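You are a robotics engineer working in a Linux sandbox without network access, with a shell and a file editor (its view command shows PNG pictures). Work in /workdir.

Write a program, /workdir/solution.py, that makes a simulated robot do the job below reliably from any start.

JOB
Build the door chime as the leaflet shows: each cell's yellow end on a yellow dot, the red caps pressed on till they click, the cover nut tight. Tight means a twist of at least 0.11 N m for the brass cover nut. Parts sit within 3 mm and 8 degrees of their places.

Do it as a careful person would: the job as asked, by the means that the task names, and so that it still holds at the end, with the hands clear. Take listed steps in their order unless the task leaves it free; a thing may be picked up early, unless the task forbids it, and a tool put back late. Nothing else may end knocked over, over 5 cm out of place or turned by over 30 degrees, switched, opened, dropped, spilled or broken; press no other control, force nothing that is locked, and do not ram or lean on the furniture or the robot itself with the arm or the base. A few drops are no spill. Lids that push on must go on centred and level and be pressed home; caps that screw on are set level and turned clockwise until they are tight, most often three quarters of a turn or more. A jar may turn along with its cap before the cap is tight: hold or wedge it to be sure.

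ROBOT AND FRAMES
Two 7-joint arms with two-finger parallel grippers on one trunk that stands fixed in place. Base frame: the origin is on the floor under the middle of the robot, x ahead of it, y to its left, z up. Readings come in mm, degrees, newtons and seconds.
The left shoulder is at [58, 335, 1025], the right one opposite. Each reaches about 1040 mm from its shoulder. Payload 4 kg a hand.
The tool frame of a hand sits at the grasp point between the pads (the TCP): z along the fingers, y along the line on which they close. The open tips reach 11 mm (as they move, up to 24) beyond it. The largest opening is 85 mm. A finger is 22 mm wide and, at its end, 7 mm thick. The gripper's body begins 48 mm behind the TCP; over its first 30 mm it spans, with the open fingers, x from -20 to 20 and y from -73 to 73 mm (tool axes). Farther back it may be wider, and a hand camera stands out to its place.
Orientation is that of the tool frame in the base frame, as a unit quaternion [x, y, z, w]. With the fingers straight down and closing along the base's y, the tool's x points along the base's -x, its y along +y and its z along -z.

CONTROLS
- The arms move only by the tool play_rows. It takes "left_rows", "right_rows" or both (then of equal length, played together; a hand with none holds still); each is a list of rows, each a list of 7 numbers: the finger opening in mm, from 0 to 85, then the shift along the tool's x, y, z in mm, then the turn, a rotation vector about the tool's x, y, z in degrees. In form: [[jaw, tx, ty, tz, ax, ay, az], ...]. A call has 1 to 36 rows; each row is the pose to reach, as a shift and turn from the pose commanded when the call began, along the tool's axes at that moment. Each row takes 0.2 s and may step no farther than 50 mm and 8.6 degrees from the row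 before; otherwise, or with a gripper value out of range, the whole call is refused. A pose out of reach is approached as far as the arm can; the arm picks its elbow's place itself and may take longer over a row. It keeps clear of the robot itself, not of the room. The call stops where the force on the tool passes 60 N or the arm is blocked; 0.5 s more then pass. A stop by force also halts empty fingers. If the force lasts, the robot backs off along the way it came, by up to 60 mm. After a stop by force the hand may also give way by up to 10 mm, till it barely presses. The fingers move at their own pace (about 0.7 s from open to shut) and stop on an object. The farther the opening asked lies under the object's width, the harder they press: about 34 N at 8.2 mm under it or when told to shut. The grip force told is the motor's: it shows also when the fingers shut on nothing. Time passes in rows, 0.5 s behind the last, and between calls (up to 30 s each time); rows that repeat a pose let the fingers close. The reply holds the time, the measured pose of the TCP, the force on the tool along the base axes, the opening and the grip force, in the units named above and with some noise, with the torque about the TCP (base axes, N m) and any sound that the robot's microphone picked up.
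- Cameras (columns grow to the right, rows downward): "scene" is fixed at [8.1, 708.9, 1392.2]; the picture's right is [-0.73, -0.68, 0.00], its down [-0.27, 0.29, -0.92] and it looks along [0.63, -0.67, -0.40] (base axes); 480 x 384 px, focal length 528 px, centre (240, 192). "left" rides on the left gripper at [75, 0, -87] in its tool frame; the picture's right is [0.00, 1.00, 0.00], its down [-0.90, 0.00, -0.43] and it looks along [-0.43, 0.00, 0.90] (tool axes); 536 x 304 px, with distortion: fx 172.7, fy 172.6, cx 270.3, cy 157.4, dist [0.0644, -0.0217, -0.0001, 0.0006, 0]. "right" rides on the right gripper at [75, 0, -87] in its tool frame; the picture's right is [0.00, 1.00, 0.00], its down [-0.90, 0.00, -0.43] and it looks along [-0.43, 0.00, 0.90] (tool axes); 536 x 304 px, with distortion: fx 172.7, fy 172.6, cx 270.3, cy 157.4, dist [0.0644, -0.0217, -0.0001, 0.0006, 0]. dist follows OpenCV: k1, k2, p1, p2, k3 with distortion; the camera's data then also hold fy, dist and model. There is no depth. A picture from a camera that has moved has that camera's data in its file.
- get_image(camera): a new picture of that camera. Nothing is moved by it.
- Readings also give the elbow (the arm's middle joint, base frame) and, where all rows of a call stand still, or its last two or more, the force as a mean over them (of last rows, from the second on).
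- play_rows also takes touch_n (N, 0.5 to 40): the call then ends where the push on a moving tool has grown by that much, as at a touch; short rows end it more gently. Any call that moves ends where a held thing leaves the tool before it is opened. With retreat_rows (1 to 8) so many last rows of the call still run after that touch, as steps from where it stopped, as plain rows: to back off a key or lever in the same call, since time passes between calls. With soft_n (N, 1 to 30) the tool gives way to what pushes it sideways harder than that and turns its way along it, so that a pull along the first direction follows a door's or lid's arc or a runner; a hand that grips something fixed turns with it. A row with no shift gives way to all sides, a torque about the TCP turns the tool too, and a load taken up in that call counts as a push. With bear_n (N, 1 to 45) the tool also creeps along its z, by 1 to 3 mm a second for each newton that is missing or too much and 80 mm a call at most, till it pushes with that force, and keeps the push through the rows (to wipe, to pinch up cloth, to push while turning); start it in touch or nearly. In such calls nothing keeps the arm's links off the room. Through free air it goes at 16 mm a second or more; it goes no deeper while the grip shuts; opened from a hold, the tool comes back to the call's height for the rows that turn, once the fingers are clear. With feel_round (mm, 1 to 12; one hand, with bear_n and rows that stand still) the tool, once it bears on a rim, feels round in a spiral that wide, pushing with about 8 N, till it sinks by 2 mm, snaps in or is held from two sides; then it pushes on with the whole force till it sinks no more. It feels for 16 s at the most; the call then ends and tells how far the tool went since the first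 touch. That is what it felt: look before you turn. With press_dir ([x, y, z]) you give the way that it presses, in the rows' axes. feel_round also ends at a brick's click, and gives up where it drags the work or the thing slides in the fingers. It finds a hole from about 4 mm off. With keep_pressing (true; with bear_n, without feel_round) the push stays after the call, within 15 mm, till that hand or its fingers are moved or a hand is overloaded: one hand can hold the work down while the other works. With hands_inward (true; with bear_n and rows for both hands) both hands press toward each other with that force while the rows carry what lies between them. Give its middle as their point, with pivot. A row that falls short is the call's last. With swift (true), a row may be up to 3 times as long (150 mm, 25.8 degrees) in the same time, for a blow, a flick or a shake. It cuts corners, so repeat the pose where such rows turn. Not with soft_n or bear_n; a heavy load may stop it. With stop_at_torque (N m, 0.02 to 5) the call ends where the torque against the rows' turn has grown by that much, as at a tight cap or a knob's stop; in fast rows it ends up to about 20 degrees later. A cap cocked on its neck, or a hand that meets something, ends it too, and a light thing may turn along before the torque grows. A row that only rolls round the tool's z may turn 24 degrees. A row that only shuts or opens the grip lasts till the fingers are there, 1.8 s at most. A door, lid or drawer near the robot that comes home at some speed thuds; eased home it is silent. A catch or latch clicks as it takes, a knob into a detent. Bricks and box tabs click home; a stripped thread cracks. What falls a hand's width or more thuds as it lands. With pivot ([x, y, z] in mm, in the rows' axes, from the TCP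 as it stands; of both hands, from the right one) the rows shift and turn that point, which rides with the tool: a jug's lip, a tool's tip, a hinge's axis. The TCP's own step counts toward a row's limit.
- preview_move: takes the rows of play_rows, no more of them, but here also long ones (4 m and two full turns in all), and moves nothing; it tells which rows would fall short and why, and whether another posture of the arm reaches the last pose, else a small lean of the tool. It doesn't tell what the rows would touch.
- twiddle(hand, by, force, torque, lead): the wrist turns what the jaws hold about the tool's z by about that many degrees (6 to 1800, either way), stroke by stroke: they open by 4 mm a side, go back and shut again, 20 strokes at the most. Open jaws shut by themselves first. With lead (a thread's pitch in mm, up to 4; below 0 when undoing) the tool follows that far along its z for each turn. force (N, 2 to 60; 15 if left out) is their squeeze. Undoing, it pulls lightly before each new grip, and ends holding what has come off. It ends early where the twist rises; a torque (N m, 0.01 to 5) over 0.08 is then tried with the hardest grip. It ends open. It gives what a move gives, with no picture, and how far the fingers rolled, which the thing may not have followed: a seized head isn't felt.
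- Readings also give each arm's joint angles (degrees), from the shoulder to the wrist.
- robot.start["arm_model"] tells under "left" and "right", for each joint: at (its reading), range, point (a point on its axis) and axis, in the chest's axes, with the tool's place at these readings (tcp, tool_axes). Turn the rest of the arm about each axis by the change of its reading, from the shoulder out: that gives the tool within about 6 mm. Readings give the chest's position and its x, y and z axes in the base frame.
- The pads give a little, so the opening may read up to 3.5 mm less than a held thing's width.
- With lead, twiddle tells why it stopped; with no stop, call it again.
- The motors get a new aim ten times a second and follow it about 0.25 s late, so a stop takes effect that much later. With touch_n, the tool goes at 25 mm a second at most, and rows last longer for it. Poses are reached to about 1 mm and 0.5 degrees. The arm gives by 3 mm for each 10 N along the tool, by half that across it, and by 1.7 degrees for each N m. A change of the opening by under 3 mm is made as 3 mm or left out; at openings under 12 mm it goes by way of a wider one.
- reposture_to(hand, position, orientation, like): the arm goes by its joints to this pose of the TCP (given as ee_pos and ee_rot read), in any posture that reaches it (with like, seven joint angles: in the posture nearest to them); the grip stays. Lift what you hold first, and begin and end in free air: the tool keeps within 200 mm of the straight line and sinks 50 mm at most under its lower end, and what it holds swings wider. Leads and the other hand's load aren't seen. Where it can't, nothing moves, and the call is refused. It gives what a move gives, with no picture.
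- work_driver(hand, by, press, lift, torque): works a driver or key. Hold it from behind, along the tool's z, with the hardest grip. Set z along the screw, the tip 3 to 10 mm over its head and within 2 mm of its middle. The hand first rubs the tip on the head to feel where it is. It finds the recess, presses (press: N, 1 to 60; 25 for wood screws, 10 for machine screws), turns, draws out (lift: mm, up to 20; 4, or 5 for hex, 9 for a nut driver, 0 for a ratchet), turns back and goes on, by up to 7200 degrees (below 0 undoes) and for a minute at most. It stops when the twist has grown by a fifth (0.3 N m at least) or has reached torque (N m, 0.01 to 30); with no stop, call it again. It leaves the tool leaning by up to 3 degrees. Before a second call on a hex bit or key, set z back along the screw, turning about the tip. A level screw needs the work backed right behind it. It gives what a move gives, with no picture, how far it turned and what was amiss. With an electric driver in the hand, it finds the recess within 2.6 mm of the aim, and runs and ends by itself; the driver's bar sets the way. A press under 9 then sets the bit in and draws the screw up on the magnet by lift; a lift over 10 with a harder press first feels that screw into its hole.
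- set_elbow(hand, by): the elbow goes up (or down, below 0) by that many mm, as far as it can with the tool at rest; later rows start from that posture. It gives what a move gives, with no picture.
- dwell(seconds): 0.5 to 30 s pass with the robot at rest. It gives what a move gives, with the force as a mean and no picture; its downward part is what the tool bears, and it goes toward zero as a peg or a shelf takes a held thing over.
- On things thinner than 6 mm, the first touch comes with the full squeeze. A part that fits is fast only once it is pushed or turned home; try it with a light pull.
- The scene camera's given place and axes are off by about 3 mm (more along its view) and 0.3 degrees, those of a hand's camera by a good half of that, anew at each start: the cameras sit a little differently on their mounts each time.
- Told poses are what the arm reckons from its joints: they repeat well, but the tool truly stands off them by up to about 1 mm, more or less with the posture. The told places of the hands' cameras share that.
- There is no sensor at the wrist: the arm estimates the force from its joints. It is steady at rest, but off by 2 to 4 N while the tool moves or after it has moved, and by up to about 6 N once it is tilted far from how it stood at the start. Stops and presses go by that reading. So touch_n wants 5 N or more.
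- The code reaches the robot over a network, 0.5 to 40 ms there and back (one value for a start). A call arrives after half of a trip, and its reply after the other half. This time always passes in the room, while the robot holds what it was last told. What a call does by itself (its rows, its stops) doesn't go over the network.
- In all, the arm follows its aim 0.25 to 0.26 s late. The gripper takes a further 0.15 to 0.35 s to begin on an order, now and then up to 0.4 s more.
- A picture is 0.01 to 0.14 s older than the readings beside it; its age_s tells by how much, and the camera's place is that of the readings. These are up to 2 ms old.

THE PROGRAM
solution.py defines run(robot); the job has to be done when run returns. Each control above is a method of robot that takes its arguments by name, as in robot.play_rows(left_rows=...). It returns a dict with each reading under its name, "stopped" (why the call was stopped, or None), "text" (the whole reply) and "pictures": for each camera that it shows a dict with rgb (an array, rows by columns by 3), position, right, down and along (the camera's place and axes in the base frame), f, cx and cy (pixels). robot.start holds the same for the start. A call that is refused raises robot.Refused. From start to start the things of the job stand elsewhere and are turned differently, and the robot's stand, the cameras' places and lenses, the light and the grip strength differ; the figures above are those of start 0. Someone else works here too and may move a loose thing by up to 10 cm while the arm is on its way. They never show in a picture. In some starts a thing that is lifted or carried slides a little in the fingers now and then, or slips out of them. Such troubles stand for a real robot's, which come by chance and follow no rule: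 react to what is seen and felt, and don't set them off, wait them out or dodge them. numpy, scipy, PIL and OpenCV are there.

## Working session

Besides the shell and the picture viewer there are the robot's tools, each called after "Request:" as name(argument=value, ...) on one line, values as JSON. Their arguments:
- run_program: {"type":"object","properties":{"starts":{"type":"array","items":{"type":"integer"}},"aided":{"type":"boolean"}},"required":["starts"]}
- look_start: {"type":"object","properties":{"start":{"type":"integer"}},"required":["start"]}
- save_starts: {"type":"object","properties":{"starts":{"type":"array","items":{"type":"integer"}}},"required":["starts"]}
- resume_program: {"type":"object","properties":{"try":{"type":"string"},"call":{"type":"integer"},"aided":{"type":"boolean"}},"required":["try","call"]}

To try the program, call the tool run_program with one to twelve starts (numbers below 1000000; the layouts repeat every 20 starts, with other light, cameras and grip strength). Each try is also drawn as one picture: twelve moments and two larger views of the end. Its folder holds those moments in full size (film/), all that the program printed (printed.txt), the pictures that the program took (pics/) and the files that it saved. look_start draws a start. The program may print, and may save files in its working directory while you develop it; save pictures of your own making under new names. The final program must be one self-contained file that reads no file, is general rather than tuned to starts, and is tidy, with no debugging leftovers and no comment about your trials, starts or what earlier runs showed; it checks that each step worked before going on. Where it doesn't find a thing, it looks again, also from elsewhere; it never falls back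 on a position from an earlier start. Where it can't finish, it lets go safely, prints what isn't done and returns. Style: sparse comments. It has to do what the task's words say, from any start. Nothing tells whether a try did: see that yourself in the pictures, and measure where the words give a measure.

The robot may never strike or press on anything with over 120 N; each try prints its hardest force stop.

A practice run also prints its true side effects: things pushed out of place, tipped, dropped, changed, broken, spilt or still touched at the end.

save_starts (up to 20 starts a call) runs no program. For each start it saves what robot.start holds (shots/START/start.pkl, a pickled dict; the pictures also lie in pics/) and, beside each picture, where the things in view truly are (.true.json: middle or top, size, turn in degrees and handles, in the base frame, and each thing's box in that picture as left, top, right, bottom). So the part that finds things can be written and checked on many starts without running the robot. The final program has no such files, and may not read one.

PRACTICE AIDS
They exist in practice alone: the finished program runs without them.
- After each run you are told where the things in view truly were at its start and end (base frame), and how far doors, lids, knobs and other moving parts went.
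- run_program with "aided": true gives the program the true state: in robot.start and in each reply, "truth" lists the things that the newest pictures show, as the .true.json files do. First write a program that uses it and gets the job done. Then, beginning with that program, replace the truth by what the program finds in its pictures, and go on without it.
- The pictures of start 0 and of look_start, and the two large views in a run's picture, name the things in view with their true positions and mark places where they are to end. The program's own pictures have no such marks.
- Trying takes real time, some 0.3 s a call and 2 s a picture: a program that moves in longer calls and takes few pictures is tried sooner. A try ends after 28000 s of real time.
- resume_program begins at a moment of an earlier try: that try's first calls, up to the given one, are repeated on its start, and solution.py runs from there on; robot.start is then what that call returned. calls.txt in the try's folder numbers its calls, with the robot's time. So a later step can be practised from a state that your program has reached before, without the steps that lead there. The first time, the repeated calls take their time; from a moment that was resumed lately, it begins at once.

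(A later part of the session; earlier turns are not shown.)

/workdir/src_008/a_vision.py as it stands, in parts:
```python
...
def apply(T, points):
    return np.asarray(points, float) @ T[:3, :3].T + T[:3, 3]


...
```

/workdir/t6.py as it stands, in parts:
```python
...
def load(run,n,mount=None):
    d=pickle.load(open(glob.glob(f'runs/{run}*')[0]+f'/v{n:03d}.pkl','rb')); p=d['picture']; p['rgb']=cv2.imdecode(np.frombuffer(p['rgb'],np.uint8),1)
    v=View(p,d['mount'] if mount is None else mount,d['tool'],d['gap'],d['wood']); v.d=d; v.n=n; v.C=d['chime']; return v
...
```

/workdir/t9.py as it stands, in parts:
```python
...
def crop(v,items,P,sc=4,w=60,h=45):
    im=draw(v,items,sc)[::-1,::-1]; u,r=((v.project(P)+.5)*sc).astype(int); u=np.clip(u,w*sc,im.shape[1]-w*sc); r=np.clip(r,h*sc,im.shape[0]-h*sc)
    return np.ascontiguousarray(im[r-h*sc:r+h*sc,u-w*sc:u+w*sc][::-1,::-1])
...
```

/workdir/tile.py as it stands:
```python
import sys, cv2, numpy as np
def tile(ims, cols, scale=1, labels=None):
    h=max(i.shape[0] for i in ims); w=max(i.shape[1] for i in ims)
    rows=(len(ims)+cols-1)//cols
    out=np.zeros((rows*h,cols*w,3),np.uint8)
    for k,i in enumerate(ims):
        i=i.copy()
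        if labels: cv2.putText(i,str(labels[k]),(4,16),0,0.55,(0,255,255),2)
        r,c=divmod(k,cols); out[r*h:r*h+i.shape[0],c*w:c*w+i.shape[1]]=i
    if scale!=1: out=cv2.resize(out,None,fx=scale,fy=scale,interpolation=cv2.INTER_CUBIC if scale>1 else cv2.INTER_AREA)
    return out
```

```bash
cd /workdir && for s in 4 16 13; do echo == $s; grep -E 'ELBOW|leant|block' runs/010_start$s/log.txt | cut -c1-260| head -12; sed -n '/plan cover/,$p' runs/010_start$s/log.txt | grep -E 'COVER|cover \[|chime|held|NUT|TW|rolled|seen' | sed 's/^\[ *\([0-9]*\) c[0-9]*\]/\1/;s/right_//g' | cut -c1-430; done; grep -o 'spl [-0-9]*' runs/010_start4/log.txt | cut -c5- | tr '\n' ' '
```

```text
== 4
[   4 c2]     r at [ 322.6 -327.9 1223.2] yaw 0 tilt 0.0 err [0. 0. 0.] F [ 1.  -1.4 -0.3] gap 85.3 0.1 j7 161 spl 95 ELBOW 
[   8 c5]     r at [-66.59 -74.39 207.96] yaw 0 tilt 0.0 err [0. 0. 0.] F [ 0.4  2.3 -0.1] gap 85.3 0.0 j7 155 spl -63 ELBOW 
[  26 c16]     r at [ 31.04   1.53 100.2 ] yaw 90 tilt 0.2 err [0. 0. 0.] F [2.4 1.4 2. ] gap 85.3 0.0 j7 -73 spl -194 ELBOW 
[  38 c24]     r at [290.02  -9.34 129.7 ] yaw -33 tilt 0.3 err [0. 0. 0.] F [1.5 2.7 0.3] gap 85.3 0.0 j7 171 spl -51 ELBOW 
[  41 c27]     r at [279.57 129.58 181.4 ] yaw -28 tilt 25.1 err [0. 0. 0.] F [0.6 1.6 0.6] gap 85.3 0.1 j7 162 spl -53 ELBOW 
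[  43 c30]     r at [190.17 129.84 179.2 ] yaw -19 tilt 25.1 err [0. 0. 0.] F [ 0.8  1.  -1.4] gap 85.3 0.1 j7 160 spl -44 ELBOW 
[  65 c42]     l at [-29.49  -0.52 100.2 ] yaw -90 tilt 0.2 err [0. 0. 0.] F [1.7 1.6 0.3] gap 84.7 0.1 j7 -131 spl -22 ELBOW 
[  74 c46]     l at [-169.86  -10.12  130.4 ] yaw 0 tilt 0.3 err [0. 0. 0.] F [1.8  0.21 1.2 ] gap 84.7 0.1 j7 137 spl 38 ELBOW 
[ 104 c54]     r at [ 309.75 -162.97  219.3 ] yaw -60 tilt 0.1 err [0. 0. 0.] F [1.3 0.3 0.5] gap 85.3 0.0 j7 137 spl 47 ELBOW 
[ 108 c57]     r at [  0.25  40.47 100.1 ] yaw -0 tilt 0.4 err [0. 0. 0.] F [1.1 0.5 2.5] gap 85.3 0.0 j7 166 spl -45 ELBOW 
[ 120 c64]     r at [248.43 211.65  76.  ] yaw -90 tilt 0.1 err [0. 0. 0.] F [0.7 1.5 0.8] gap 24.1 21.3 j7 104 spl -43 ELBOW 
[ 150 c83]     r at [285.68  97.64  39.1 ] yaw -30 tilt 0.2 err [0. 0. 0.] F [ 1.5 -0.3  1.7] gap 22.3 19.6 j7 149 spl 62 ELBOW 
113 seen [-0.3   0.71  0.    0.    0.    0.15] [0.9653846153846154]
126 chime [-0.87  0.04  0.09] 0.94 141 [0.11 0.16 0.08] 0.2
129 held [ 0.18  0.3   0.28 -0.16 -0.01  0.11] 0.95 847 [0.06 0.07 0.07 0.07 0.09 0.02]
129 chime [ 0. -0.  0.] 0.0 0 [3.  3.  1.5] 0.0
137 COVER [ 0.13 -0.25  0.28]
141 cover [-0.14 -0.12  1.11 -0.17  0.04 -0.05] 0.95
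144 seen [-0.24  0.82  0.   -0.    0.   -0.  ] [0.6296296296296297]
155 cover [ 0.27 -0.58  0.23 -0.1  -0.16 -0.08] 0.94
155 held [ 0.43  0.1   0.   -0.   -0.    0.  ] 0.6
164 NUT [-0.15  0.06  6.  ]
216     r at [58.03 -0.96 79.  ] yaw 120 tilt 0.4 err [ 0.55 -0.54  4.6 ] F [0.2 1.6 1.5] gap 34.5 0.1 j7 -68 spl -53  fingers rolled: 540.0 | strokes: 4
216 TW None time_s: 184.9 | mean force: [1.59, -0.21, 1.53] | moment: [0.12, 0.21, -0.06] | opening: 34.5 | grasp_force: 0.1 | joint angles: [39.2, 21.7, 29.5, 93.7, -11.1, 67.9, -67.5] | elbow: [187.2, -235.0, 1415.0] | fingers rolled: 540.0 | strokes: 4
222 cover [ 0.25 -1.09  0.2  -0.07 -0.12 -0.41] 0.95
225 NUT TOP 66.3
285     r at [57.99 -0.85 79.  ] yaw 119 tilt 0.7 err [-0.01 -0.85  4.6 ] F [1.29 1.21 1.8 ] gap 33.9 0.1 j7 -67 spl -54  fingers rolled: 540.0 | strokes: 4
285 TW None time_s: 235.4 | mean force: [0.97, -1.57, 1.75] | moment: [0.26, 0.26, 0.07] | opening: 33.9 | grasp_force: 0.1 | joint angles: [40.0, 21.0, 30.8, 94.9, -12.0, 66.8, -66.9] | elbow: [182.0, -236.1, 1416.0] | fingers rolled: 540.0 | strokes: 4
291 cover [-0.31 -0.8   0.4  -0.03 -0.16 -0.57] 0.95
295 NUT TOP 64.8
351     r at [58.4   0.03 77.3 ] yaw 119 tilt 0.4 err [0.4  0.03 2.9 ] F [ 0.8  -0.09 -0.5 ] gap 33.9 0.0 j7 -67 spl -56  fingers rolled: 540.0 | strokes: 4
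351 TW None time_s: 286.2 | mean force: [-0.06, -0.66, -0.45] | moment: [0.27, 0.1, 0.03] | opening: 33.9 | grasp_force: 0.0 | joint angles: [40.0, 21.7, 30.9, 94.3, -12.0, 67.6, -67.3] | elbow: [186.0, -233.1, 1415.1] | fingers rolled: 540.0 | strokes: 4
357 cover [ 0.41 -0.44  0.28 -0.07 -0.14 -0.26] 0.94
361 NUT TOP 63.5
427     r at [57.49  0.73 75.8 ] yaw 120 tilt 0.1 err [-0.51  0.73  1.4 ] F [-0.09 -0.3  -0.4 ] gap 34.5 0.0 j7 -65 spl -62  fingers rolled: 502.0 | strokes: 5 | stopped: the twist at the wrist rose to the torque asked for
427 TW the twist at the wrist rose to the torque asked for time_s: 343.4 | mean force: [-0.43, 0.12, -0.62] | moment: [0.06, -0.01, 0.06] | opening: 34.5 | grasp_force: 0.0 | joint angles: [42.4, 21.9, 34.1, 95.0, -13.2, 67.2, -64.8] | elbow: [183.2, -227.1, 1414.2] | fingers rolled: 502.0 | strokes: 5 | stopped: the twist at the wrist rose to the torque asked for
433 cover [-1.33  0.47  0.26 -0.07 -0.17 -0.93] 0.94
437 NUT TOP 61.8
459     r at [57.94  0.28 74.8 ] yaw -65 tilt 0.1 err [-0.06  0.28  0.4 ] F [0.61 2.42 2.9 ] gap 34.5 0.1 j7 96 spl 10  fingers rolled: 2.0 | strokes: 2 | stopped: the twist at the wrist rose to the torque asked for
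459 TW the twist at the wrist rose to the torque asked for time_s: 368.9 | mean force: [2.39, -0.76, 2.95] | moment: [0.2, 0.46, -0.05] | opening: 34.5 | grasp_force: 0.1 | joint angles: [15.8, 20.3, -3.4, 94.2, 1.2, 65.5, 96.0] | elbow: [202.0, -296.0, 1419.9] | fingers rolled: 2.0 | strokes: 2 | stopped: the twist at the wrist rose to the torque asked for
461 cover [ 0.29 -0.48  0.36 -0.08 -0.14  0.29] 0.95
465 NUT TOP 62.1
490     r at [58.17 -0.01 75.1 ] yaw -65 tilt 0.1 err [ 0.17 -0.01  0.7 ] F [0.75 1.63 0.4 ] gap 34.5 0.0 j7 96 spl 11  fingers rolled: 1.0 | strokes: 2 | stopped: the twist at the wrist rose to the torque asked for
490 TW the twist at the wrist rose to the torque asked for time_s: 389.5 | mean force: [1.64, -0.81, 0.33] | moment: [0.16, 0.27, 0.0] | opening: 34.5 | grasp_force: 0.0 | joint angles: [15.1, 20.2, -4.4, 94.3, 1.7, 65.4, 95.6] | elbow: [200.9, -297.0, 1420.1] | fingers rolled: 1.0 | strokes: 2 | stopped: the twist at the wrist rose to the torque asked for
492 cover [ 0.62 -0.59  0.46 -0.08 -0.15  0.12] 0.95
497 NUT TOP 61.9
== 16
[   3 c2]     r at [ 399.  -228.6 1120.4] yaw -0 tilt 0.2 err [0. 0. 0.] F [-0.3  0.6 -0.2] gap 85.3 0.0 j7 154 spl 56 ELBOW 
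[   7 c5]     r at [-16.9  -73.14 212.08] yaw -0 tilt 0.2 err [0. 0. 0.] F [ 0.01 -2.2  -0.3 ] gap 85.3 0.2 j7 136 spl 40 ELBOW 
[  25 c16]     r at [ 32.19  -0.04 100.1 ] yaw 90 tilt 0.1 err [0. 0. 0.] F [ 0.5 -0.4  0.2] gap 85.0 0.1 j7 -110 spl -36 ELBOW 
[  32 c20]     r at [ -0.23 -20.17 129.9 ] yaw -0 tilt 0.2 err [0. 0. 0.] F [-0.29 -2.7   0.8 ] gap 85.0 0.0 j7 138 spl 57 ELBOW 
[  35 c23]     r at [169.93 -10.18 129.5 ] yaw -9 tilt 0.4 err [0. 0. 0.] F [-2.2  -0.81  0.4 ] gap 85.0 0.0 j7 154 spl 38 ELBOW 
[  62 c41]     l at [-29.25  -0.77  99.99] yaw -90 tilt 0.2 err [0. 0. 0.] F [-1.   0.1 -0.6] gap 85.3 0.1 j7 -120 spl -64 ELBOW 
[  70 c45]     l at [-169.87  -10.19  129.29] yaw 0 tilt 0.1 err [0. 0. 0.] F [ 1.   0.2 -0.1] gap 85.3 0.0 j7 143 spl 35 ELBOW 
[ 103 c55]     r at [ 1.04 40.01 98.6 ] yaw -0 tilt 0.3 err [0. 0. 0.] F [-2.3   0.49 -0.9 ] gap 85.0 0.2 j7 145 spl 39 ELBOW 
[ 143 c80]     r at [349.77 115.45  39.6 ] yaw -30 tilt 0.1 err [0. 0. 0.] F [-1.59 -2.11 -2.  ] gap 22.3 33.9 j7 155 spl 35 ELBOW 
107 seen [-0.11  0.24 -0.    0.   -0.    0.04] [0.9670619235836627]
118 chime [ 0.77 -0.35 -0.05] 0.94 136 [0.12 0.18 0.08] -0.21
121 held [ 0.22  0.18 -0.3  -0.    0.44 -0.07] 0.97 808 [0.07 0.07 0.08 0.08 0.1  0.03]
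121 chime [ 0. -0. -0.] 0.0 0 [3.  3.  1.5] 0.0
129 COVER [ 0.16  0.18 -0.46]
133 cover [-0.1  -0.22 -0.11 -0.1   0.11 -0.  ] 0.96
136 seen [ 0.92 -0.67  0.    0.    0.   -0.  ] [0.8846153846153846]
148 cover [-0.19  0.42  0.02  0.06  0.11  0.03] 0.91
148 held [ 0.43  0.01  0.    0.   -0.    0.  ] 0.72
156 NUT [ 0.07 -0.15  5.7 ]
210     r at [57.79 -1.19 78.7 ] yaw 120 tilt 0.3 err [ 0.18 -0.95  4.1 ] F [ 0.01 -1.7  -0.9 ] gap 33.8 0.0 j7 -70 spl -71  fingers rolled: 540.0 | strokes: 4
210 TW None time_s: 182.2 | mean force: [-1.62, 0.04, -0.72] | moment: [0.13, -0.47, -0.19] | opening: 33.8 | grasp_force: 0.0 | joint angles: [49.2, 24.7, 36.8, 91.1, -15.7, 69.2, -69.8] | elbow: [182.0, -199.3, 1406.1] | fingers rolled: 540.0 | strokes: 4
215 cover [-0.81 -0.87 -0.03  0.04  0.1  -0.56] 0.91
219 NUT TOP 66.4
278     r at [58.1  -0.25 78.4 ] yaw 119 tilt 0.3 err [ 0.1  -0.25  3.8 ] F [-0.59 -0.71 -0.2 ] gap 33.8 0.0 j7 -70 spl -73  fingers rolled: 540.0 | strokes: 4
278 TW None time_s: 233.2 | mean force: [-0.73, 0.52, -0.16] | moment: [-0.07, -0.26, -0.02] | opening: 33.8 | grasp_force: 0.0 | joint angles: [49.4, 25.0, 37.2, 91.0, -16.1, 69.5, -69.9] | elbow: [182.9, -196.9, 1405.0] | fingers rolled: 540.0 | strokes: 4
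284 cover [-0.43  0.06  0.06  0.03  0.1  -0.19] 0.91
288 NUT TOP 65.1
344     r at [58.35 -1.12 77.2 ] yaw 119 tilt 0.1 err [ 0.35 -1.12  2.6 ] F [ 0.35 -2.99 -0.2 ] gap 32.8 0.0 j7 -70 spl -73  fingers rolled: 540.0 | strokes: 4
344 TW None time_s: 284.4 | mean force: [-2.93, -0.25, -0.38] | moment: [-0.03, -0.56, 0.05] | opening: 32.8 | grasp_force: 0.0 | joint angles: [49.7, 25.0, 37.2, 91.2, -15.9, 69.3, -70.3] | elbow: [181.9, -196.2, 1404.9] | fingers rolled: 540.0 | strokes: 4
350 cover [-0.48 -0.75 -0.13  0.03  0.11 -0.61] 0.91
353 NUT TOP 63.6
410     r at [58.94 -0.14 76.9 ] yaw 118 tilt 0.7 err [ 0.94 -0.14  2.3 ] F [ 1.55 -1.76 -1.2 ] gap 32.8 0.0 j7 -71 spl -75  fingers rolled: 540.0 | strokes: 4
410 TW None time_s: 335.3 | mean force: [-2.19, -1.72, -0.93] | moment: [0.24, -0.42, -0.12] | opening: 32.8 | grasp_force: 0.0 | joint angles: [49.9, 25.4, 37.9, 90.7, -16.4, 70.2, -70.6] | elbow: [183.9, -194.0, 1403.1] | fingers rolled: 540.0 | strokes: 4
415 cover [ 0.07 -0.37  0.29  0.04  0.12 -0.63] 0.91
420 NUT TOP 62.1
442     r at [58.39  0.07 76.1 ] yaw -74 tilt 0.2 err [0.39 0.07 1.5 ] F [ 1.39 -2.25  0.5 ] gap 33.8 0.0 j7 81 spl 5  fingers rolled: 11.0 | strokes: 2 | stopped: the twist at the wrist rose to the torque asked for
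442 TW the twist at the wrist rose to the torque asked for time_s: 360.8 | mean force: [-2.37, -1.27, 0.53] | moment: [0.17, -0.57, -0.04] | opening: 33.8 | grasp_force: 0.0 | joint angles: [24.0, 22.6, -0.9, 90.4, 0.4, 67.2, 81.1] | elbow: [210.0, -269.0, 1413.0] | fingers rolled: 11.0 | strokes: 2 | stopped: the twist at the wrist rose to the torque asked for
444 cover [-1.32 -5.59  0.13 -0.05  0.16 -5.06] 0.49
448 NUT TOP 62.1
== 13
[  23 c14]     r at [ 32.92   7.48 100.3 ] yaw 90 tilt 0.0 err [0. 0. 0.] F [ 0.   0.9 -0.8] gap 85.3 0.1 j7 -106 spl -54 ELBOW 
[  30 c18]     r at [ -0.23 -20.27 129.6 ] yaw -0 tilt 0.2 err [0. 0. 0.] F [-0.4  0.   0.1] gap 85.3 0.1 j7 140 spl 51 ELBOW 
[  34 c21]     r at [169.69 -10.24 130.  ] yaw -6 tilt 0.2 err [0. 0. 0.] F [ 1.5  0.4 -0.6] gap 85.3 0.1 j7 158 spl 19 ELBOW 
[  61 c39]     l at [-30.34  -1.3  100.09] yaw -90 tilt 0.2 err [0. 0. 0.] F [-0.5 -0.9 -0.4] gap 85.3 0.1 j7 -116 spl -33 ELBOW 
[  69 c43]     l at [-170.02   -9.57  129.79] yaw -0 tilt 0.1 err [0. 0. 0.] F [-1.4 -0.4 -1.1] gap 85.3 0.0 j7 152 spl 42 ELBOW 
108 seen [ 0.59  1.08 -0.   -0.   -0.    0.09] [0.9630086313193588]
119 chime [-0.83 -0.39 -0.04] 0.94 108 [0.15 0.24 0.11] -0.06
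122 held [-0.63  4.96 -0.75  2.71  0.41 -0.02] 0.95 797 [0.08 0.07 0.08 0.08 0.11 0.03]
122 chime [0. 0. 0.] 0.0 0 [3.  3.  1.5] 0.0
130 COVER [ 0.29  0.25 -0.17]
134 cover [-0.    0.14 -0.62  0.03  0.18  0.09] 0.96
138 seen [ 0.03 -0.32 -0.   -0.    0.    0.  ] [0.6923076923076923]
149 cover [-0.09 -0.06 -0.22 -0.02  0.16  0.08] 0.92
149 held [ 2.05 -0.08  0.    0.   -0.    0.  ] 0.79
157 NUT [0.41 0.26 6.1 ]
204     r at [57.18 -1.58 79.  ] yaw 120 tilt 0.2 err [ 1.31 -0.44  4.6 ] F [-0.6 -0.5 -0.4] gap 33.8 0.2 j7 -75 spl -46  fingers rolled: 540.0 | strokes: 4
204 TW None time_s: 175.2 | mean force: [-0.99, 0.67, -0.37] | moment: [-0.24, 0.1, -0.16] | opening: 33.8 | grasp_force: 0.2 | joint angles: [35.9, 38.3, 22.3, 64.9, -14.0, 79.4, -75.2] | elbow: [276.1, -180.9, 1353.9] | fingers rolled: 540.0 | strokes: 4
210 cover [-2.88 -1.7  -0.16 -0.03  0.17 -1.48] 0.92
213 NUT TOP 66.5
266     r at [58.9  -0.56 78.4 ] yaw 118 tilt 0.7 err [ 0.9  -0.56  4.  ] F [-0.1 -0.  -0.8] gap 33.8 0.1 j7 -79 spl -35  fingers rolled: 540.0 | strokes: 4
266 TW None time_s: 224.0 | mean force: [-0.05, 0.12, -0.81] | moment: [0.02, 0.13, 0.06] | opening: 33.8 | grasp_force: 0.1 | joint angles: [33.2, 37.6, 17.0, 65.4, -11.2, 78.5, -79.0] | elbow: [279.0, -192.9, 1357.0] | fingers rolled: 540.0 | strokes: 4
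271 cover [-0.03 -0.87 -0.16 -0.06  0.2  -0.53] 0.92
275 NUT TOP 65.2
329     r at [58.07 -0.47 76.7 ] yaw 118 tilt 0.4 err [ 0.07 -0.47  2.3 ] F [ 0.8   0.13 -0.3 ] gap 33.8 0.1 j7 -81 spl -30  fingers rolled: 540.0 | strokes: 4
329 TW None time_s: 272.9 | mean force: [0.08, -0.9, -0.26] | moment: [0.19, 0.02, 0.01] | opening: 33.8 | grasp_force: 0.1 | joint angles: [32.8, 37.2, 15.2, 66.1, -9.7, 77.6, -80.9] | elbow: [278.0, -196.2, 1359.0] | fingers rolled: 540.0 | strokes: 4
335 cover [-0.46 -0.52 -0.07 -0.02  0.18 -0.34] 0.93
339 NUT TOP 63.6
403     r at [57.96 -0.62 76.4 ] yaw 177 tilt 0.8 err [-0.04 -0.62  2.  ] F [ 0.72 -0.37 -0.3 ] gap 33.5 0.0 j7 -28 spl 3  fingers rolled: 505.0 | strokes: 5 | stopped: the twist at the wrist rose to the torque asked for
403 TW the twist at the wrist rose to the torque asked for time_s: 329.6 | mean force: [-0.4, -0.77, -0.28] | moment: [-0.01, -0.04, -0.03] | opening: 33.5 | grasp_force: 0.0 | joint angles: [25.6, 37.8, 0.6, 64.4, -0.4, 78.6, -27.8] | elbow: [295.0, -224.0, 1357.2] | fingers rolled: 505.0 | strokes: 5 | stopped: the twist at the wrist rose to the torque asked for
407 cover [-0.3  -0.5  -0.26 -0.05  0.2  -0.09] 0.92
411 NUT TOP 62.1
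431     r at [57.76 -0.15 75.9 ] yaw -65 tilt 0.1 err [-0.24 -0.15  1.5 ] F [ 0.29  0.21 -0.6 ] gap 33.1 0.0 j7 78 spl 63  fingers rolled: 2.0 | strokes: 2 | stopped: the twist at the wrist rose to the torque asked for
431 TW the twist at the wrist rose to the torque asked for time_s: 353.4 | mean force: [0.18, -0.32, -0.63] | moment: [0.06, 0.04, -0.06] | opening: 33.1 | grasp_force: 0.0 | joint angles: [12.7, 39.8, -26.0, 64.9, 16.7, 78.8, 78.1] | elbow: [322.2, -277.0, 1349.9] | fingers rolled: 2.0 | strokes: 2 | stopped: the twist at the wrist rose to the torque asked for
433 cover [ 0.25 -0.2  -0.18 -0.03  0.15  0.1 ] 0.93
437 NUT TOP 62.0
10 95 -83 -63 -72 -64 -57 -102 -174 -233 -194 -68 -27 -34 -51 -51 -54 -53 -43 -44 49 42 44 40 5 -34 -72 -22 58 113 38 28 13 28 -7 47 -45 -45 -70 -74 -76 -77 -77 -43 -0 -19 -21 -20 -20 -20 -20 -20 -19 78 80 80 80 79 62 49 50 50 50 51 51 -53 10 16 16 16 17 17 17 -54 8 14 14 14 14 14 15 -56 7 14 14 14 14 14 14 -62 2 9 9 9 9 9 9 10 10 10 11 10 10 12 11 12 12 12 12 12 13 13 
```

```bash
cd /workdir
grep -h 'view.*coil' runs/008_start[35]/log.txt; python3 - <<'E'
from t6 import *
from t9 import crop
ims=[]
for run,n,P in [('008_start3',49,(559,-274,920)),('008_start3',51,(559,-274,920)),('008_start3',55,(559,-274,920)),('008_start3',56,(559,-274,920)),('008_start5',47,(515,-272,920)),('008_start5',48,(515,-272,920)),('008_start3',60,None),('008_start3',64,None),('008_start3',95,None),('009_start1',9,(560,-252,920)),('009_start1',10,(560,-252,920)),('009_start2',9,(569,-354,920))]:
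    v=load(run,n); print(n,v.d['tag'])
    if P is None: P=apply(v.C,[90,0,22])
    ims.append(crop(v,[],np.array(P,float),sc=4,w=58,h=58))
cv2.imwrite('mine/o.png',tile(ims,4,1))
E
```

```text
[ 389 c140]   view 49 right hover coil
[ 393 c142]   view 50 right hover coil
[ 398 c144]   view 51 right hover coil
[ 403 c146]   view 52 right hover coil
[ 407 c148]   view 53 right hover coil
[ 411 c150]   view 54 right hover coil
[ 416 c152]   view 55 right hover coil
[ 419 c155]   view 56 right open coil
[ 422 c157]   view 57 right gripped coil
[ 435 c161]   view 58 right offer coil
[ 441 c165]   view 59 right stuck coil
[ 452 c169]   view 60 right placed coil
[ 366 c138]   view 48 right hover coil
[ 369 c141]   view 49 right open coil
[ 372 c143]   view 50 right gripped coil
[ 382 c146]   view 51 right offer coil
[ 388 c150]   view 52 right stuck coil
[ 445 c154]   view 53 right placed coil
49 hover coil
51 hover coil
55 hover coil
56 open coil
47 placed clamp
48 hover coil
60 placed coil
64 offer grommet
95 placed short bar
9 
10 
9 
```

View /workdir/mine/o.png

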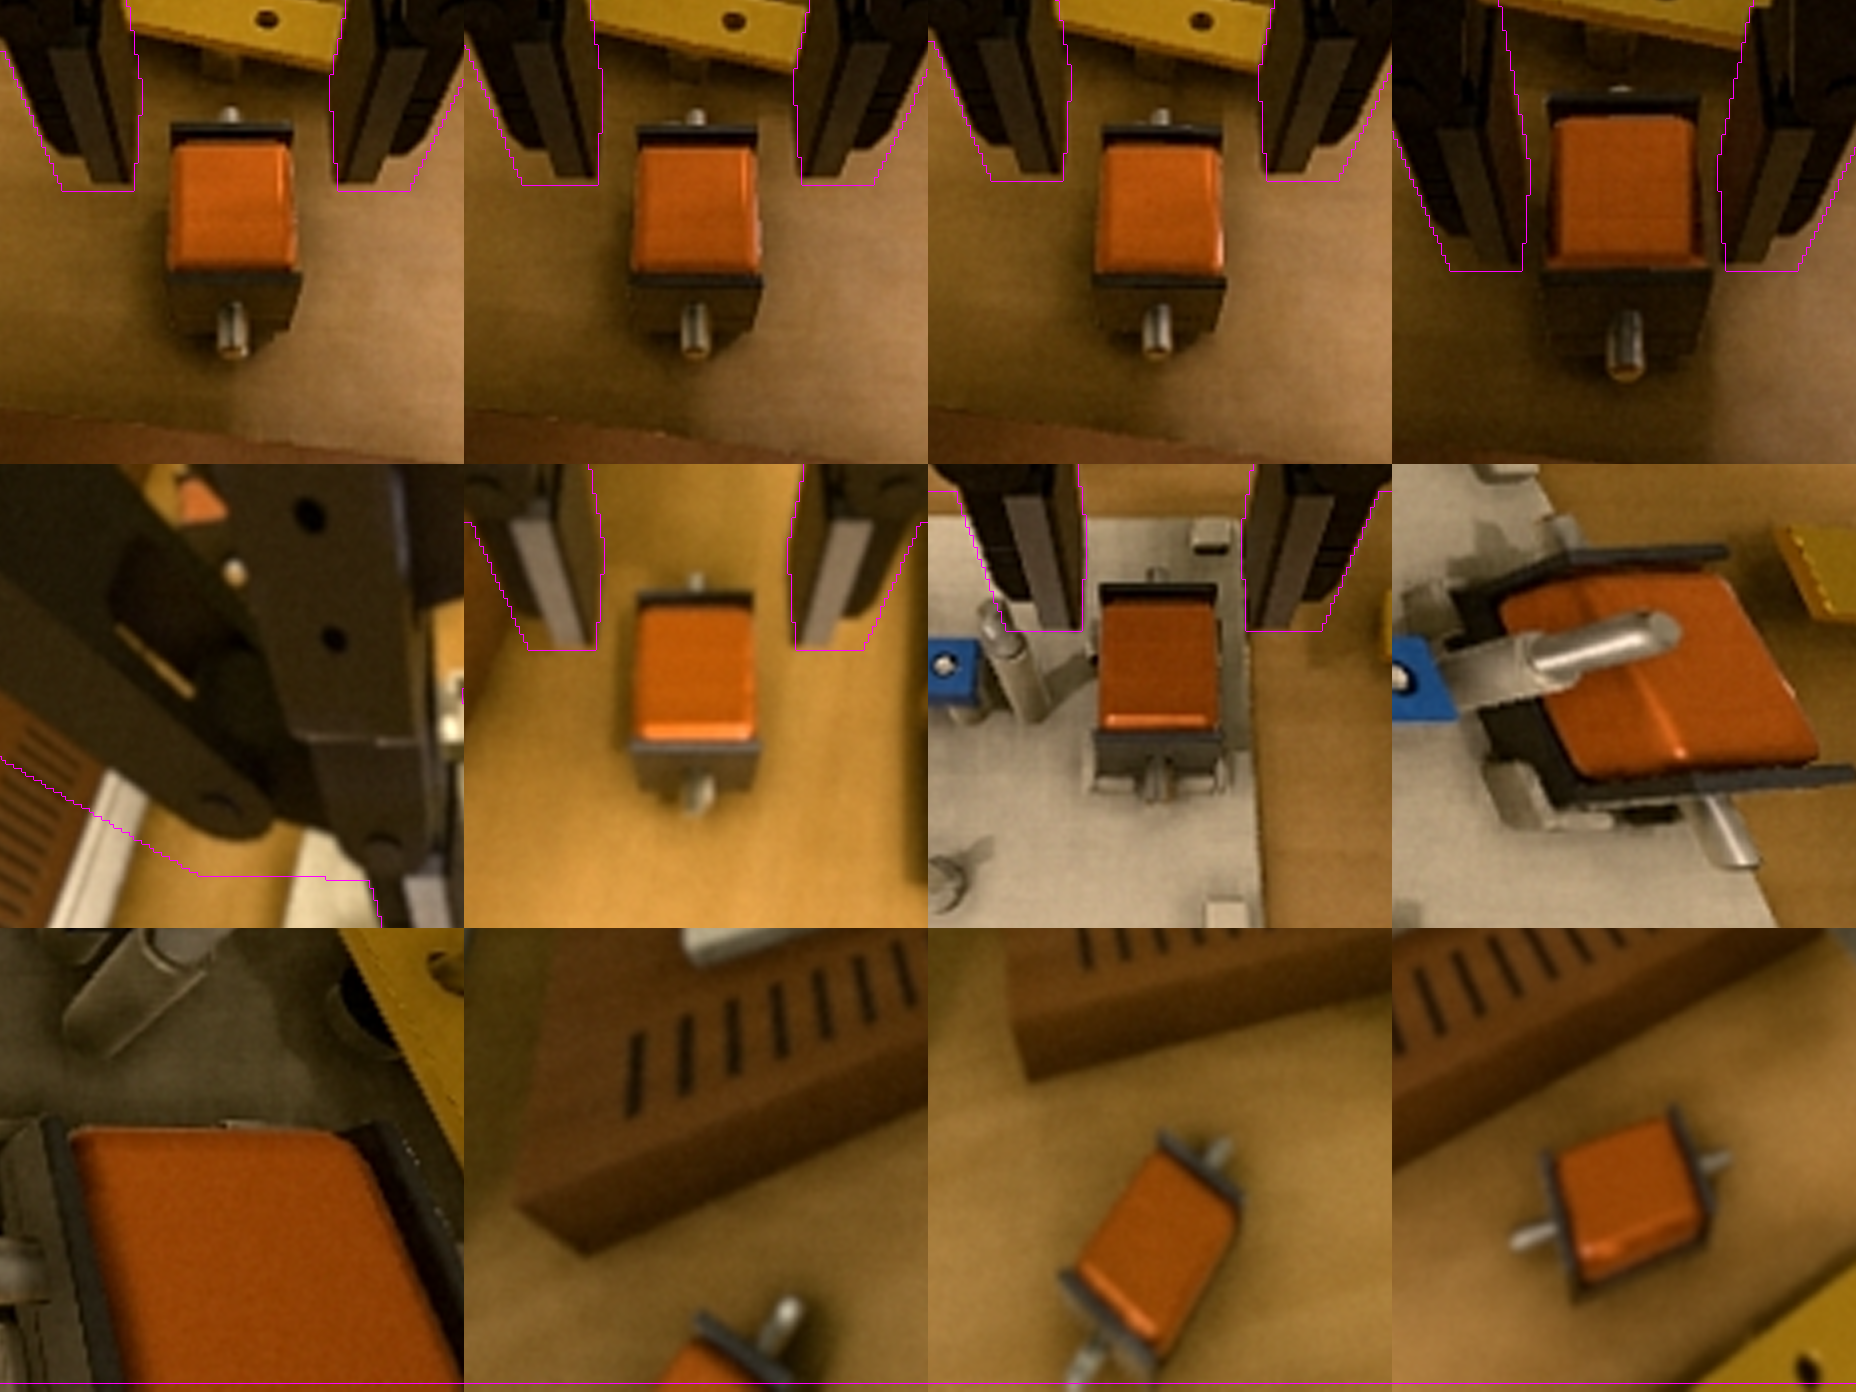

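```bash
cd /workdir && cat src/a_vision.py
```

```text
"""Builds the door chime: cells, clamp, coil, grommets, tone bars, caps, cover, nut.

Lengths are in mm, angles in degrees, poses are 4x4 matrices. A part's frame has its
origin in the middle of its underside. The chime's frame is that of its base plate:
x towards the coil's end, y towards the long bar, z up from the bench.
"""
import copy
from dataclasses import dataclass

import cv2
import numpy as np
from scipy import ndimage
from scipy.spatial.transform import Rotation


# ---------------------------------------------------------------- geometry

def pose(x=0.0, y=0.0, z=0.0, yaw=0.0):
    T = np.eye(4)
    T[:3, :3] = Rotation.from_euler("z", yaw, degrees=True).as_matrix()
    T[:3, 3] = x, y, z
    return T


def twist(v):
    """The pose of a shift v[:3] and a rotation vector v[3:6]."""
    T = np.eye(4)
    T[:3, :3] = Rotation.from_rotvec(np.array(v[3:6], float), degrees=True).as_matrix()
    T[:3, 3] = v[:3]
    return T


def untwist(T):
    return np.r_[T[:3, 3], Rotation.from_matrix(T[:3, :3]).as_rotvec(degrees=True)]


def inv(T):
    return np.linalg.inv(T)


def apply(T, points):
    return np.asarray(points, float) @ T[:3, :3].T + T[:3, 3]


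def yaw_of(T):
    return float(np.degrees(np.arctan2(T[1, 0], T[0, 0])))


def tilt_of(T):
    return float(np.degrees(np.arccos(np.clip(T[2, 2], -1, 1))))


def wrap(angle, period=360.0):
    return (angle + period / 2) % period - period / 2


def apart(A, B):
    return float(np.hypot(*(A[:2, 3] - B[:2, 3])))


def box(length, width, z0, z1, x=0.0, y=0.0):
    return np.array([[x + i * length / 2, y + j * width / 2, z]
                     for z in {z0, z1} for i in (-1, 1) for j in (-1, 1)], float)


def rounded(length, width, z0, z1, r, x=0.0):
    rings = [(r * (1 - np.cos(a)), r * (1 - np.sin(a))) for a in np.radians([0, 30, 60, 90])]
    return np.vstack([box(length - 2 * d, width - 2 * d, z0 + h, z1 - h, x) for d, h in rings])


def cylinder(diameter, z0, z1, x=0.0, y=0.0):
    a = np.linspace(0, 2 * np.pi, 32, endpoint=False)
    ring = np.c_[x + np.cos(a) * diameter / 2, y + np.sin(a) * diameter / 2]
    return np.vstack([np.c_[ring, np.full(len(a), z)] for z in {z0, z1}])


# ---------------------------------------------------------------- pictures

# Mixes of red, green and blue (each relative to the bench's wood) in which a material stands out.
TINTS = {"white": (-1, 0, 1), "brass": (-1.5, 2, -0.5), "red": (1, -1, 0), "cell": (-1, 2, -1),
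         "dark": (-1, 0, 0), "blue": (-1, 0, 0.6), "light": (0, 1, 0), "shade": (0, -1, 0),
         "not brass": (1.5, -2, 0.5)}


def ramp(value, low, high):
    return np.clip((value - low) / (high - low), 0, 1)


def likeness(colour, material):
    """From 0 to 1, how much colours (relative to the wood) look like a material."""
    r, g, b = np.moveaxis(np.maximum(colour, 0.01), -1, 0)
    warm, yellow = np.log(r / g), np.log(g / b)
    tests = {
        "wood": lambda: ramp(abs(warm), 0.22, 0.12) * ramp(yellow, -0.35, -0.2) * ramp(r, 0.2, 0.35),
        "white": lambda: ramp(yellow, -0.1, -0.25) * ramp(g, 0.55, 0.8) * ramp(warm, -0.6, -0.45),
        "dark": lambda: ramp(r, 0.45, 0.3) * ramp(warm, -0.6, -0.4) * ramp(yellow, 0.9, 0.5),
        "red": lambda: ramp(warm, 0.22, 0.42) * ramp(yellow, 0.9, 0.6) * ramp(r, 0.2, 0.35),
        "orange": lambda: ramp(warm, 0.2, 0.35) * ramp(yellow, 0.3, 0.6) * ramp(r, 0.25, 0.4),
        "brown": lambda: ramp(warm, 0.08, 0.18) * ramp(g, 0.7, 0.5),
        "blue": lambda: ramp(warm, -0.35, -0.6) * ramp(yellow, -0.4, -0.7),
        "green": lambda: ramp(warm, -0.35, -0.65) * ramp(yellow, -0.55, -0.35),
        "brass": lambda: (ramp(4 - (3 * r + b) / g, 0.45, 0.75) * ramp(warm, -0.45, -0.3)
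                          * ramp(r, 0.2, 0.35)),
    }
    return tests[material]().astype(np.float32)


def tip_reach(gap):
    """How far the fingertips stand beyond the TCP."""
    return float(np.interp(gap, [0, 20, 30, 40, 60, 85], [24, 24, 23.3, 22.3, 18.7, 11]))


def gripper_solids(gap):
    g, t = gap / 2, tip_reach(gap)
    solids = [box(40, 80, -70, -48)]
    for s in (-1, 1):
        solids.append(box(22, 12, t - 42, t - 3, 0, s * (g + 6)))
        solids.append(np.vstack([box(26, 33, t - 40, t - 40, 0, s * (g + 16.5)),
                                 box(36, 55 + g / 3, -62, -62, 0, s * (36 + g / 6))]))
    return solids


class View:
    """A hand camera's picture, with the camera's corrected pose."""

    def __init__(self, picture, mount, tool, gap, wood=None):
        self.told = np.eye(4)
        axes = np.c_[picture["right"], picture["down"], picture["along"]]
        self.told[:3, :3] = Rotation.from_matrix(axes).as_matrix()
        self.told[:3, 3] = picture["position"]
        self.place(mount)
        self.tool, self.gap = tool, gap
        self.focal = np.array([picture["f"], picture.get("fy", picture["f"])])
        self.centre = np.array([picture["cx"], picture["cy"]])
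        self.dist = np.array(picture.get("dist", np.zeros(5)), float)
        self.rgb = np.asarray(picture["rgb"], np.float32)[..., :3]
        self.clear = np.pad(np.ones(np.subtract(self.rgb.shape[:2], 4), np.uint8), 2)
        self.hide(apply(tool, solid) for solid in gripper_solids(gap))
        self.wood = self.wood_colour(wood)
        self.colour = (self.rgb + 4) / (self.wood + 4)

    def place(self, mount):
        self.camera = self.told @ twist(mount)
        self.eye = self.camera[:3, 3]

    def hide(self, solids):
        for solid in solids:
            outline = cv2.convexHull(self.project(solid).round().astype(np.int32))
            cv2.fillConvexPoly(self.clear, outline, 0)

    def without(self, solids):
        other = copy.copy(self)
        other.clear = self.clear.copy()
        other.hide(solids)
        return other

    def wood_colour(self, guess):
        pixels = self.rgb[self.clear > 0][::5] + 4
        hue = np.log(pixels[:, :2] / pixels[:, 1:])
        usable = (pixels[:, 0] > 60) & (pixels[:, 0] < 254)
        if guess is None:
            aim, span = np.array([0.3, 0.7]), np.array([0.15, 0.35])
        else:
            aim, span = np.log((guess[:2] + 4) / (guess[1:] + 4)), np.array([0.06, 0.2])
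        alike = usable & (np.abs(hue - aim) < span).all(1)
        if alike.sum() < 1000 and guess is not None:
            return guess
        return (np.median(pixels[alike if alike.any() else usable], axis=0) - 4).astype(np.float32)

    def flat(self, points):
        p = (np.asarray(points, float) - self.eye) @ self.camera[:3, :3]
        return p[..., :2] / np.maximum(p[..., 2:], 1.0)

    def project(self, points):
        q = self.flat(points)
        x, y = q[..., 0], q[..., 1]
        k1, k2, p1, p2, k3 = self.dist
        r = np.minimum(x * x + y * y, 3.3)
        g = 1 + r * (k1 + r * (k2 + r * k3))
        bent = np.stack([x * g + 2 * p1 * x * y + p2 * (r + 2 * x * x),
                         y * g + 2 * p2 * x * y + p1 * (r + 2 * y * y)], -1)
        return np.clip(bent * self.focal + self.centre, -3000, 3000)

    def sample(self, image, pixels, method=cv2.INTER_LINEAR):
        pixels = np.asarray(pixels, np.float32)
        return cv2.remap(image, pixels[..., 0], pixels[..., 1], method)

    def tint(self, name):
        return self.colour @ np.array(TINTS[name], np.float32)

    def colours_at(self, points):
        """Colours at a grid of points, and whether each is in sight."""
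        pixels = self.project(points)
        return self.sample(self.colour, pixels), self.sample(self.clear, pixels, cv2.INTER_NEAREST) > 0


def find_edges(view, shape, T, reach):
    """Looks across the outlines of a shape's solids for the picture's edges.

    Returns the outline points (in the shape's frame), their outward normals and the
    edges' places (in the picture), and a weight for each."""
    found = []
    for tint in sorted({tint for _, tint in shape}):
        points, tangents = [], []
        for solid in (s for s, t in shape if t == tint):
            flat = view.flat(apply(T, solid)) * view.focal
            ring = cv2.convexHull(flat.astype(np.float32), returnPoints=False)[:, 0]
            a, b = ring, np.roll(ring, -1)
            lengths = np.linalg.norm(flat[b] - flat[a], axis=1) + 1e-9
            ends = np.cumsum(lengths)
            count = int(np.clip(ends[-1] / 2, 16, 400))
            along = (np.arange(count) + 0.5) * ends[-1] / count
            k = np.searchsorted(ends, along)
            step = solid[b[k]] - solid[a[k]]
            points.append(solid[b[k]] - step * ((ends[k] - along) / lengths[k])[:, None])
            tangents.append(step / np.linalg.norm(step, axis=1, keepdims=True))
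        points, tangents = np.vstack(points), np.vstack(tangents)
        pixels = view.project(apply(T, points))
        d = view.project(apply(T, points + 0.2 * tangents)) - pixels
        normals = np.c_[d[:, 1], -d[:, 0]] / (np.linalg.norm(d, axis=1, keepdims=True) + 1e-12)
        offsets = np.arange(-reach - 1.5, reach + 1.51, 0.25)
        lines = pixels[:, None] + offsets[None, :, None] * normals[:, None]
        near = lines[:, np.abs(offsets) <= 1.5]
        seen = view.sample(view.clear, near, cv2.INTER_NEAREST).all(1)
        profile = view.sample(view.tint(tint), lines, cv2.INTER_CUBIC)
        drop = -4 * ndimage.gaussian_filter1d(profile, 2.5, axis=1, order=1, mode="nearest")
        drop *= view.sample(view.clear, lines, cv2.INTER_NEAREST)
        best = 6 + np.argmax((drop * (1 - 0.4 * (offsets / reach) ** 2))[:, 6:-6], axis=1)
        before, peak, after = (drop[np.arange(len(best)), best + i] for i in (-1, 0, 1))
        fine = 0.5 * (after - before) / np.maximum(2 * peak - before - after, 1e-6)
        edges = pixels + normals * (offsets[best] + 0.25 * np.clip(fine, -3, 3))[:, None]
        usual = np.percentile(peak[seen], 70) if seen.any() else 1.0
        weight = np.clip(peak / max(0.7 * usual, 0.04), 0, 1) ** 2 * (peak > 0.02) * (np.abs(fine) < 3)
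        found.append([part[seen] for part in (points, normals, edges, weight)])
    return [np.concatenate(parts) for parts in zip(*found)]


def solve(misses, weights, x, prior, spread, scale):
    """Robust Gauss-Newton steps; returns the estimate and its standard deviations."""
    for _ in range(4):
        r = misses(x)
        J = np.stack([(misses(x + 0.01 * e) - r) / 0.01 for e in np.eye(len(x))], 1)
        w = 3 * weights / (1 + (r / scale) ** 2) ** 2
        H = J.T @ (J * w[:, None]) + np.diag(1 / spread ** 2)
        x = x - np.linalg.solve(H, J.T @ (w * r) + (x - prior) / spread ** 2)
    return x, np.sqrt(np.diag(np.linalg.inv(H)))


class Fit:
    """The pose near T at which a shape's outlines lie on the edges in the views.

    spread tells how far it may differ from T along and about the shape's own axes."""

    def __init__(self, views, shape, T, spread, reach=6):
        spread = np.r_[np.maximum(spread, 1e-3), 0.3]
        x = np.zeros(7)
        for span in (reach, reach, (reach + 2) / 2, 2, 1.5):
            edges = [find_edges(view, shape, T @ twist(x), span) for view in views]
            weights = np.concatenate([e[3] for e in edges])

            def misses(x):
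                at = T @ twist(x)
                return np.concatenate([((view.project(apply(at, points)) - seen) * normals).sum(1) + x[6]
                                       for view, (points, normals, seen, _) in zip(views, edges)])

            x, sigma = solve(misses, weights, x, np.zeros(7), spread, max(0.5, span - 1))
        self.pose, self.sigma, self.swell = T @ twist(x), sigma[:6], x[6]
        good = (np.abs(misses(x)) < 0.7) & (weights > 0.2)
        self.support = int(good.sum())
        self.score = self.support / max(len(good), 8)
```

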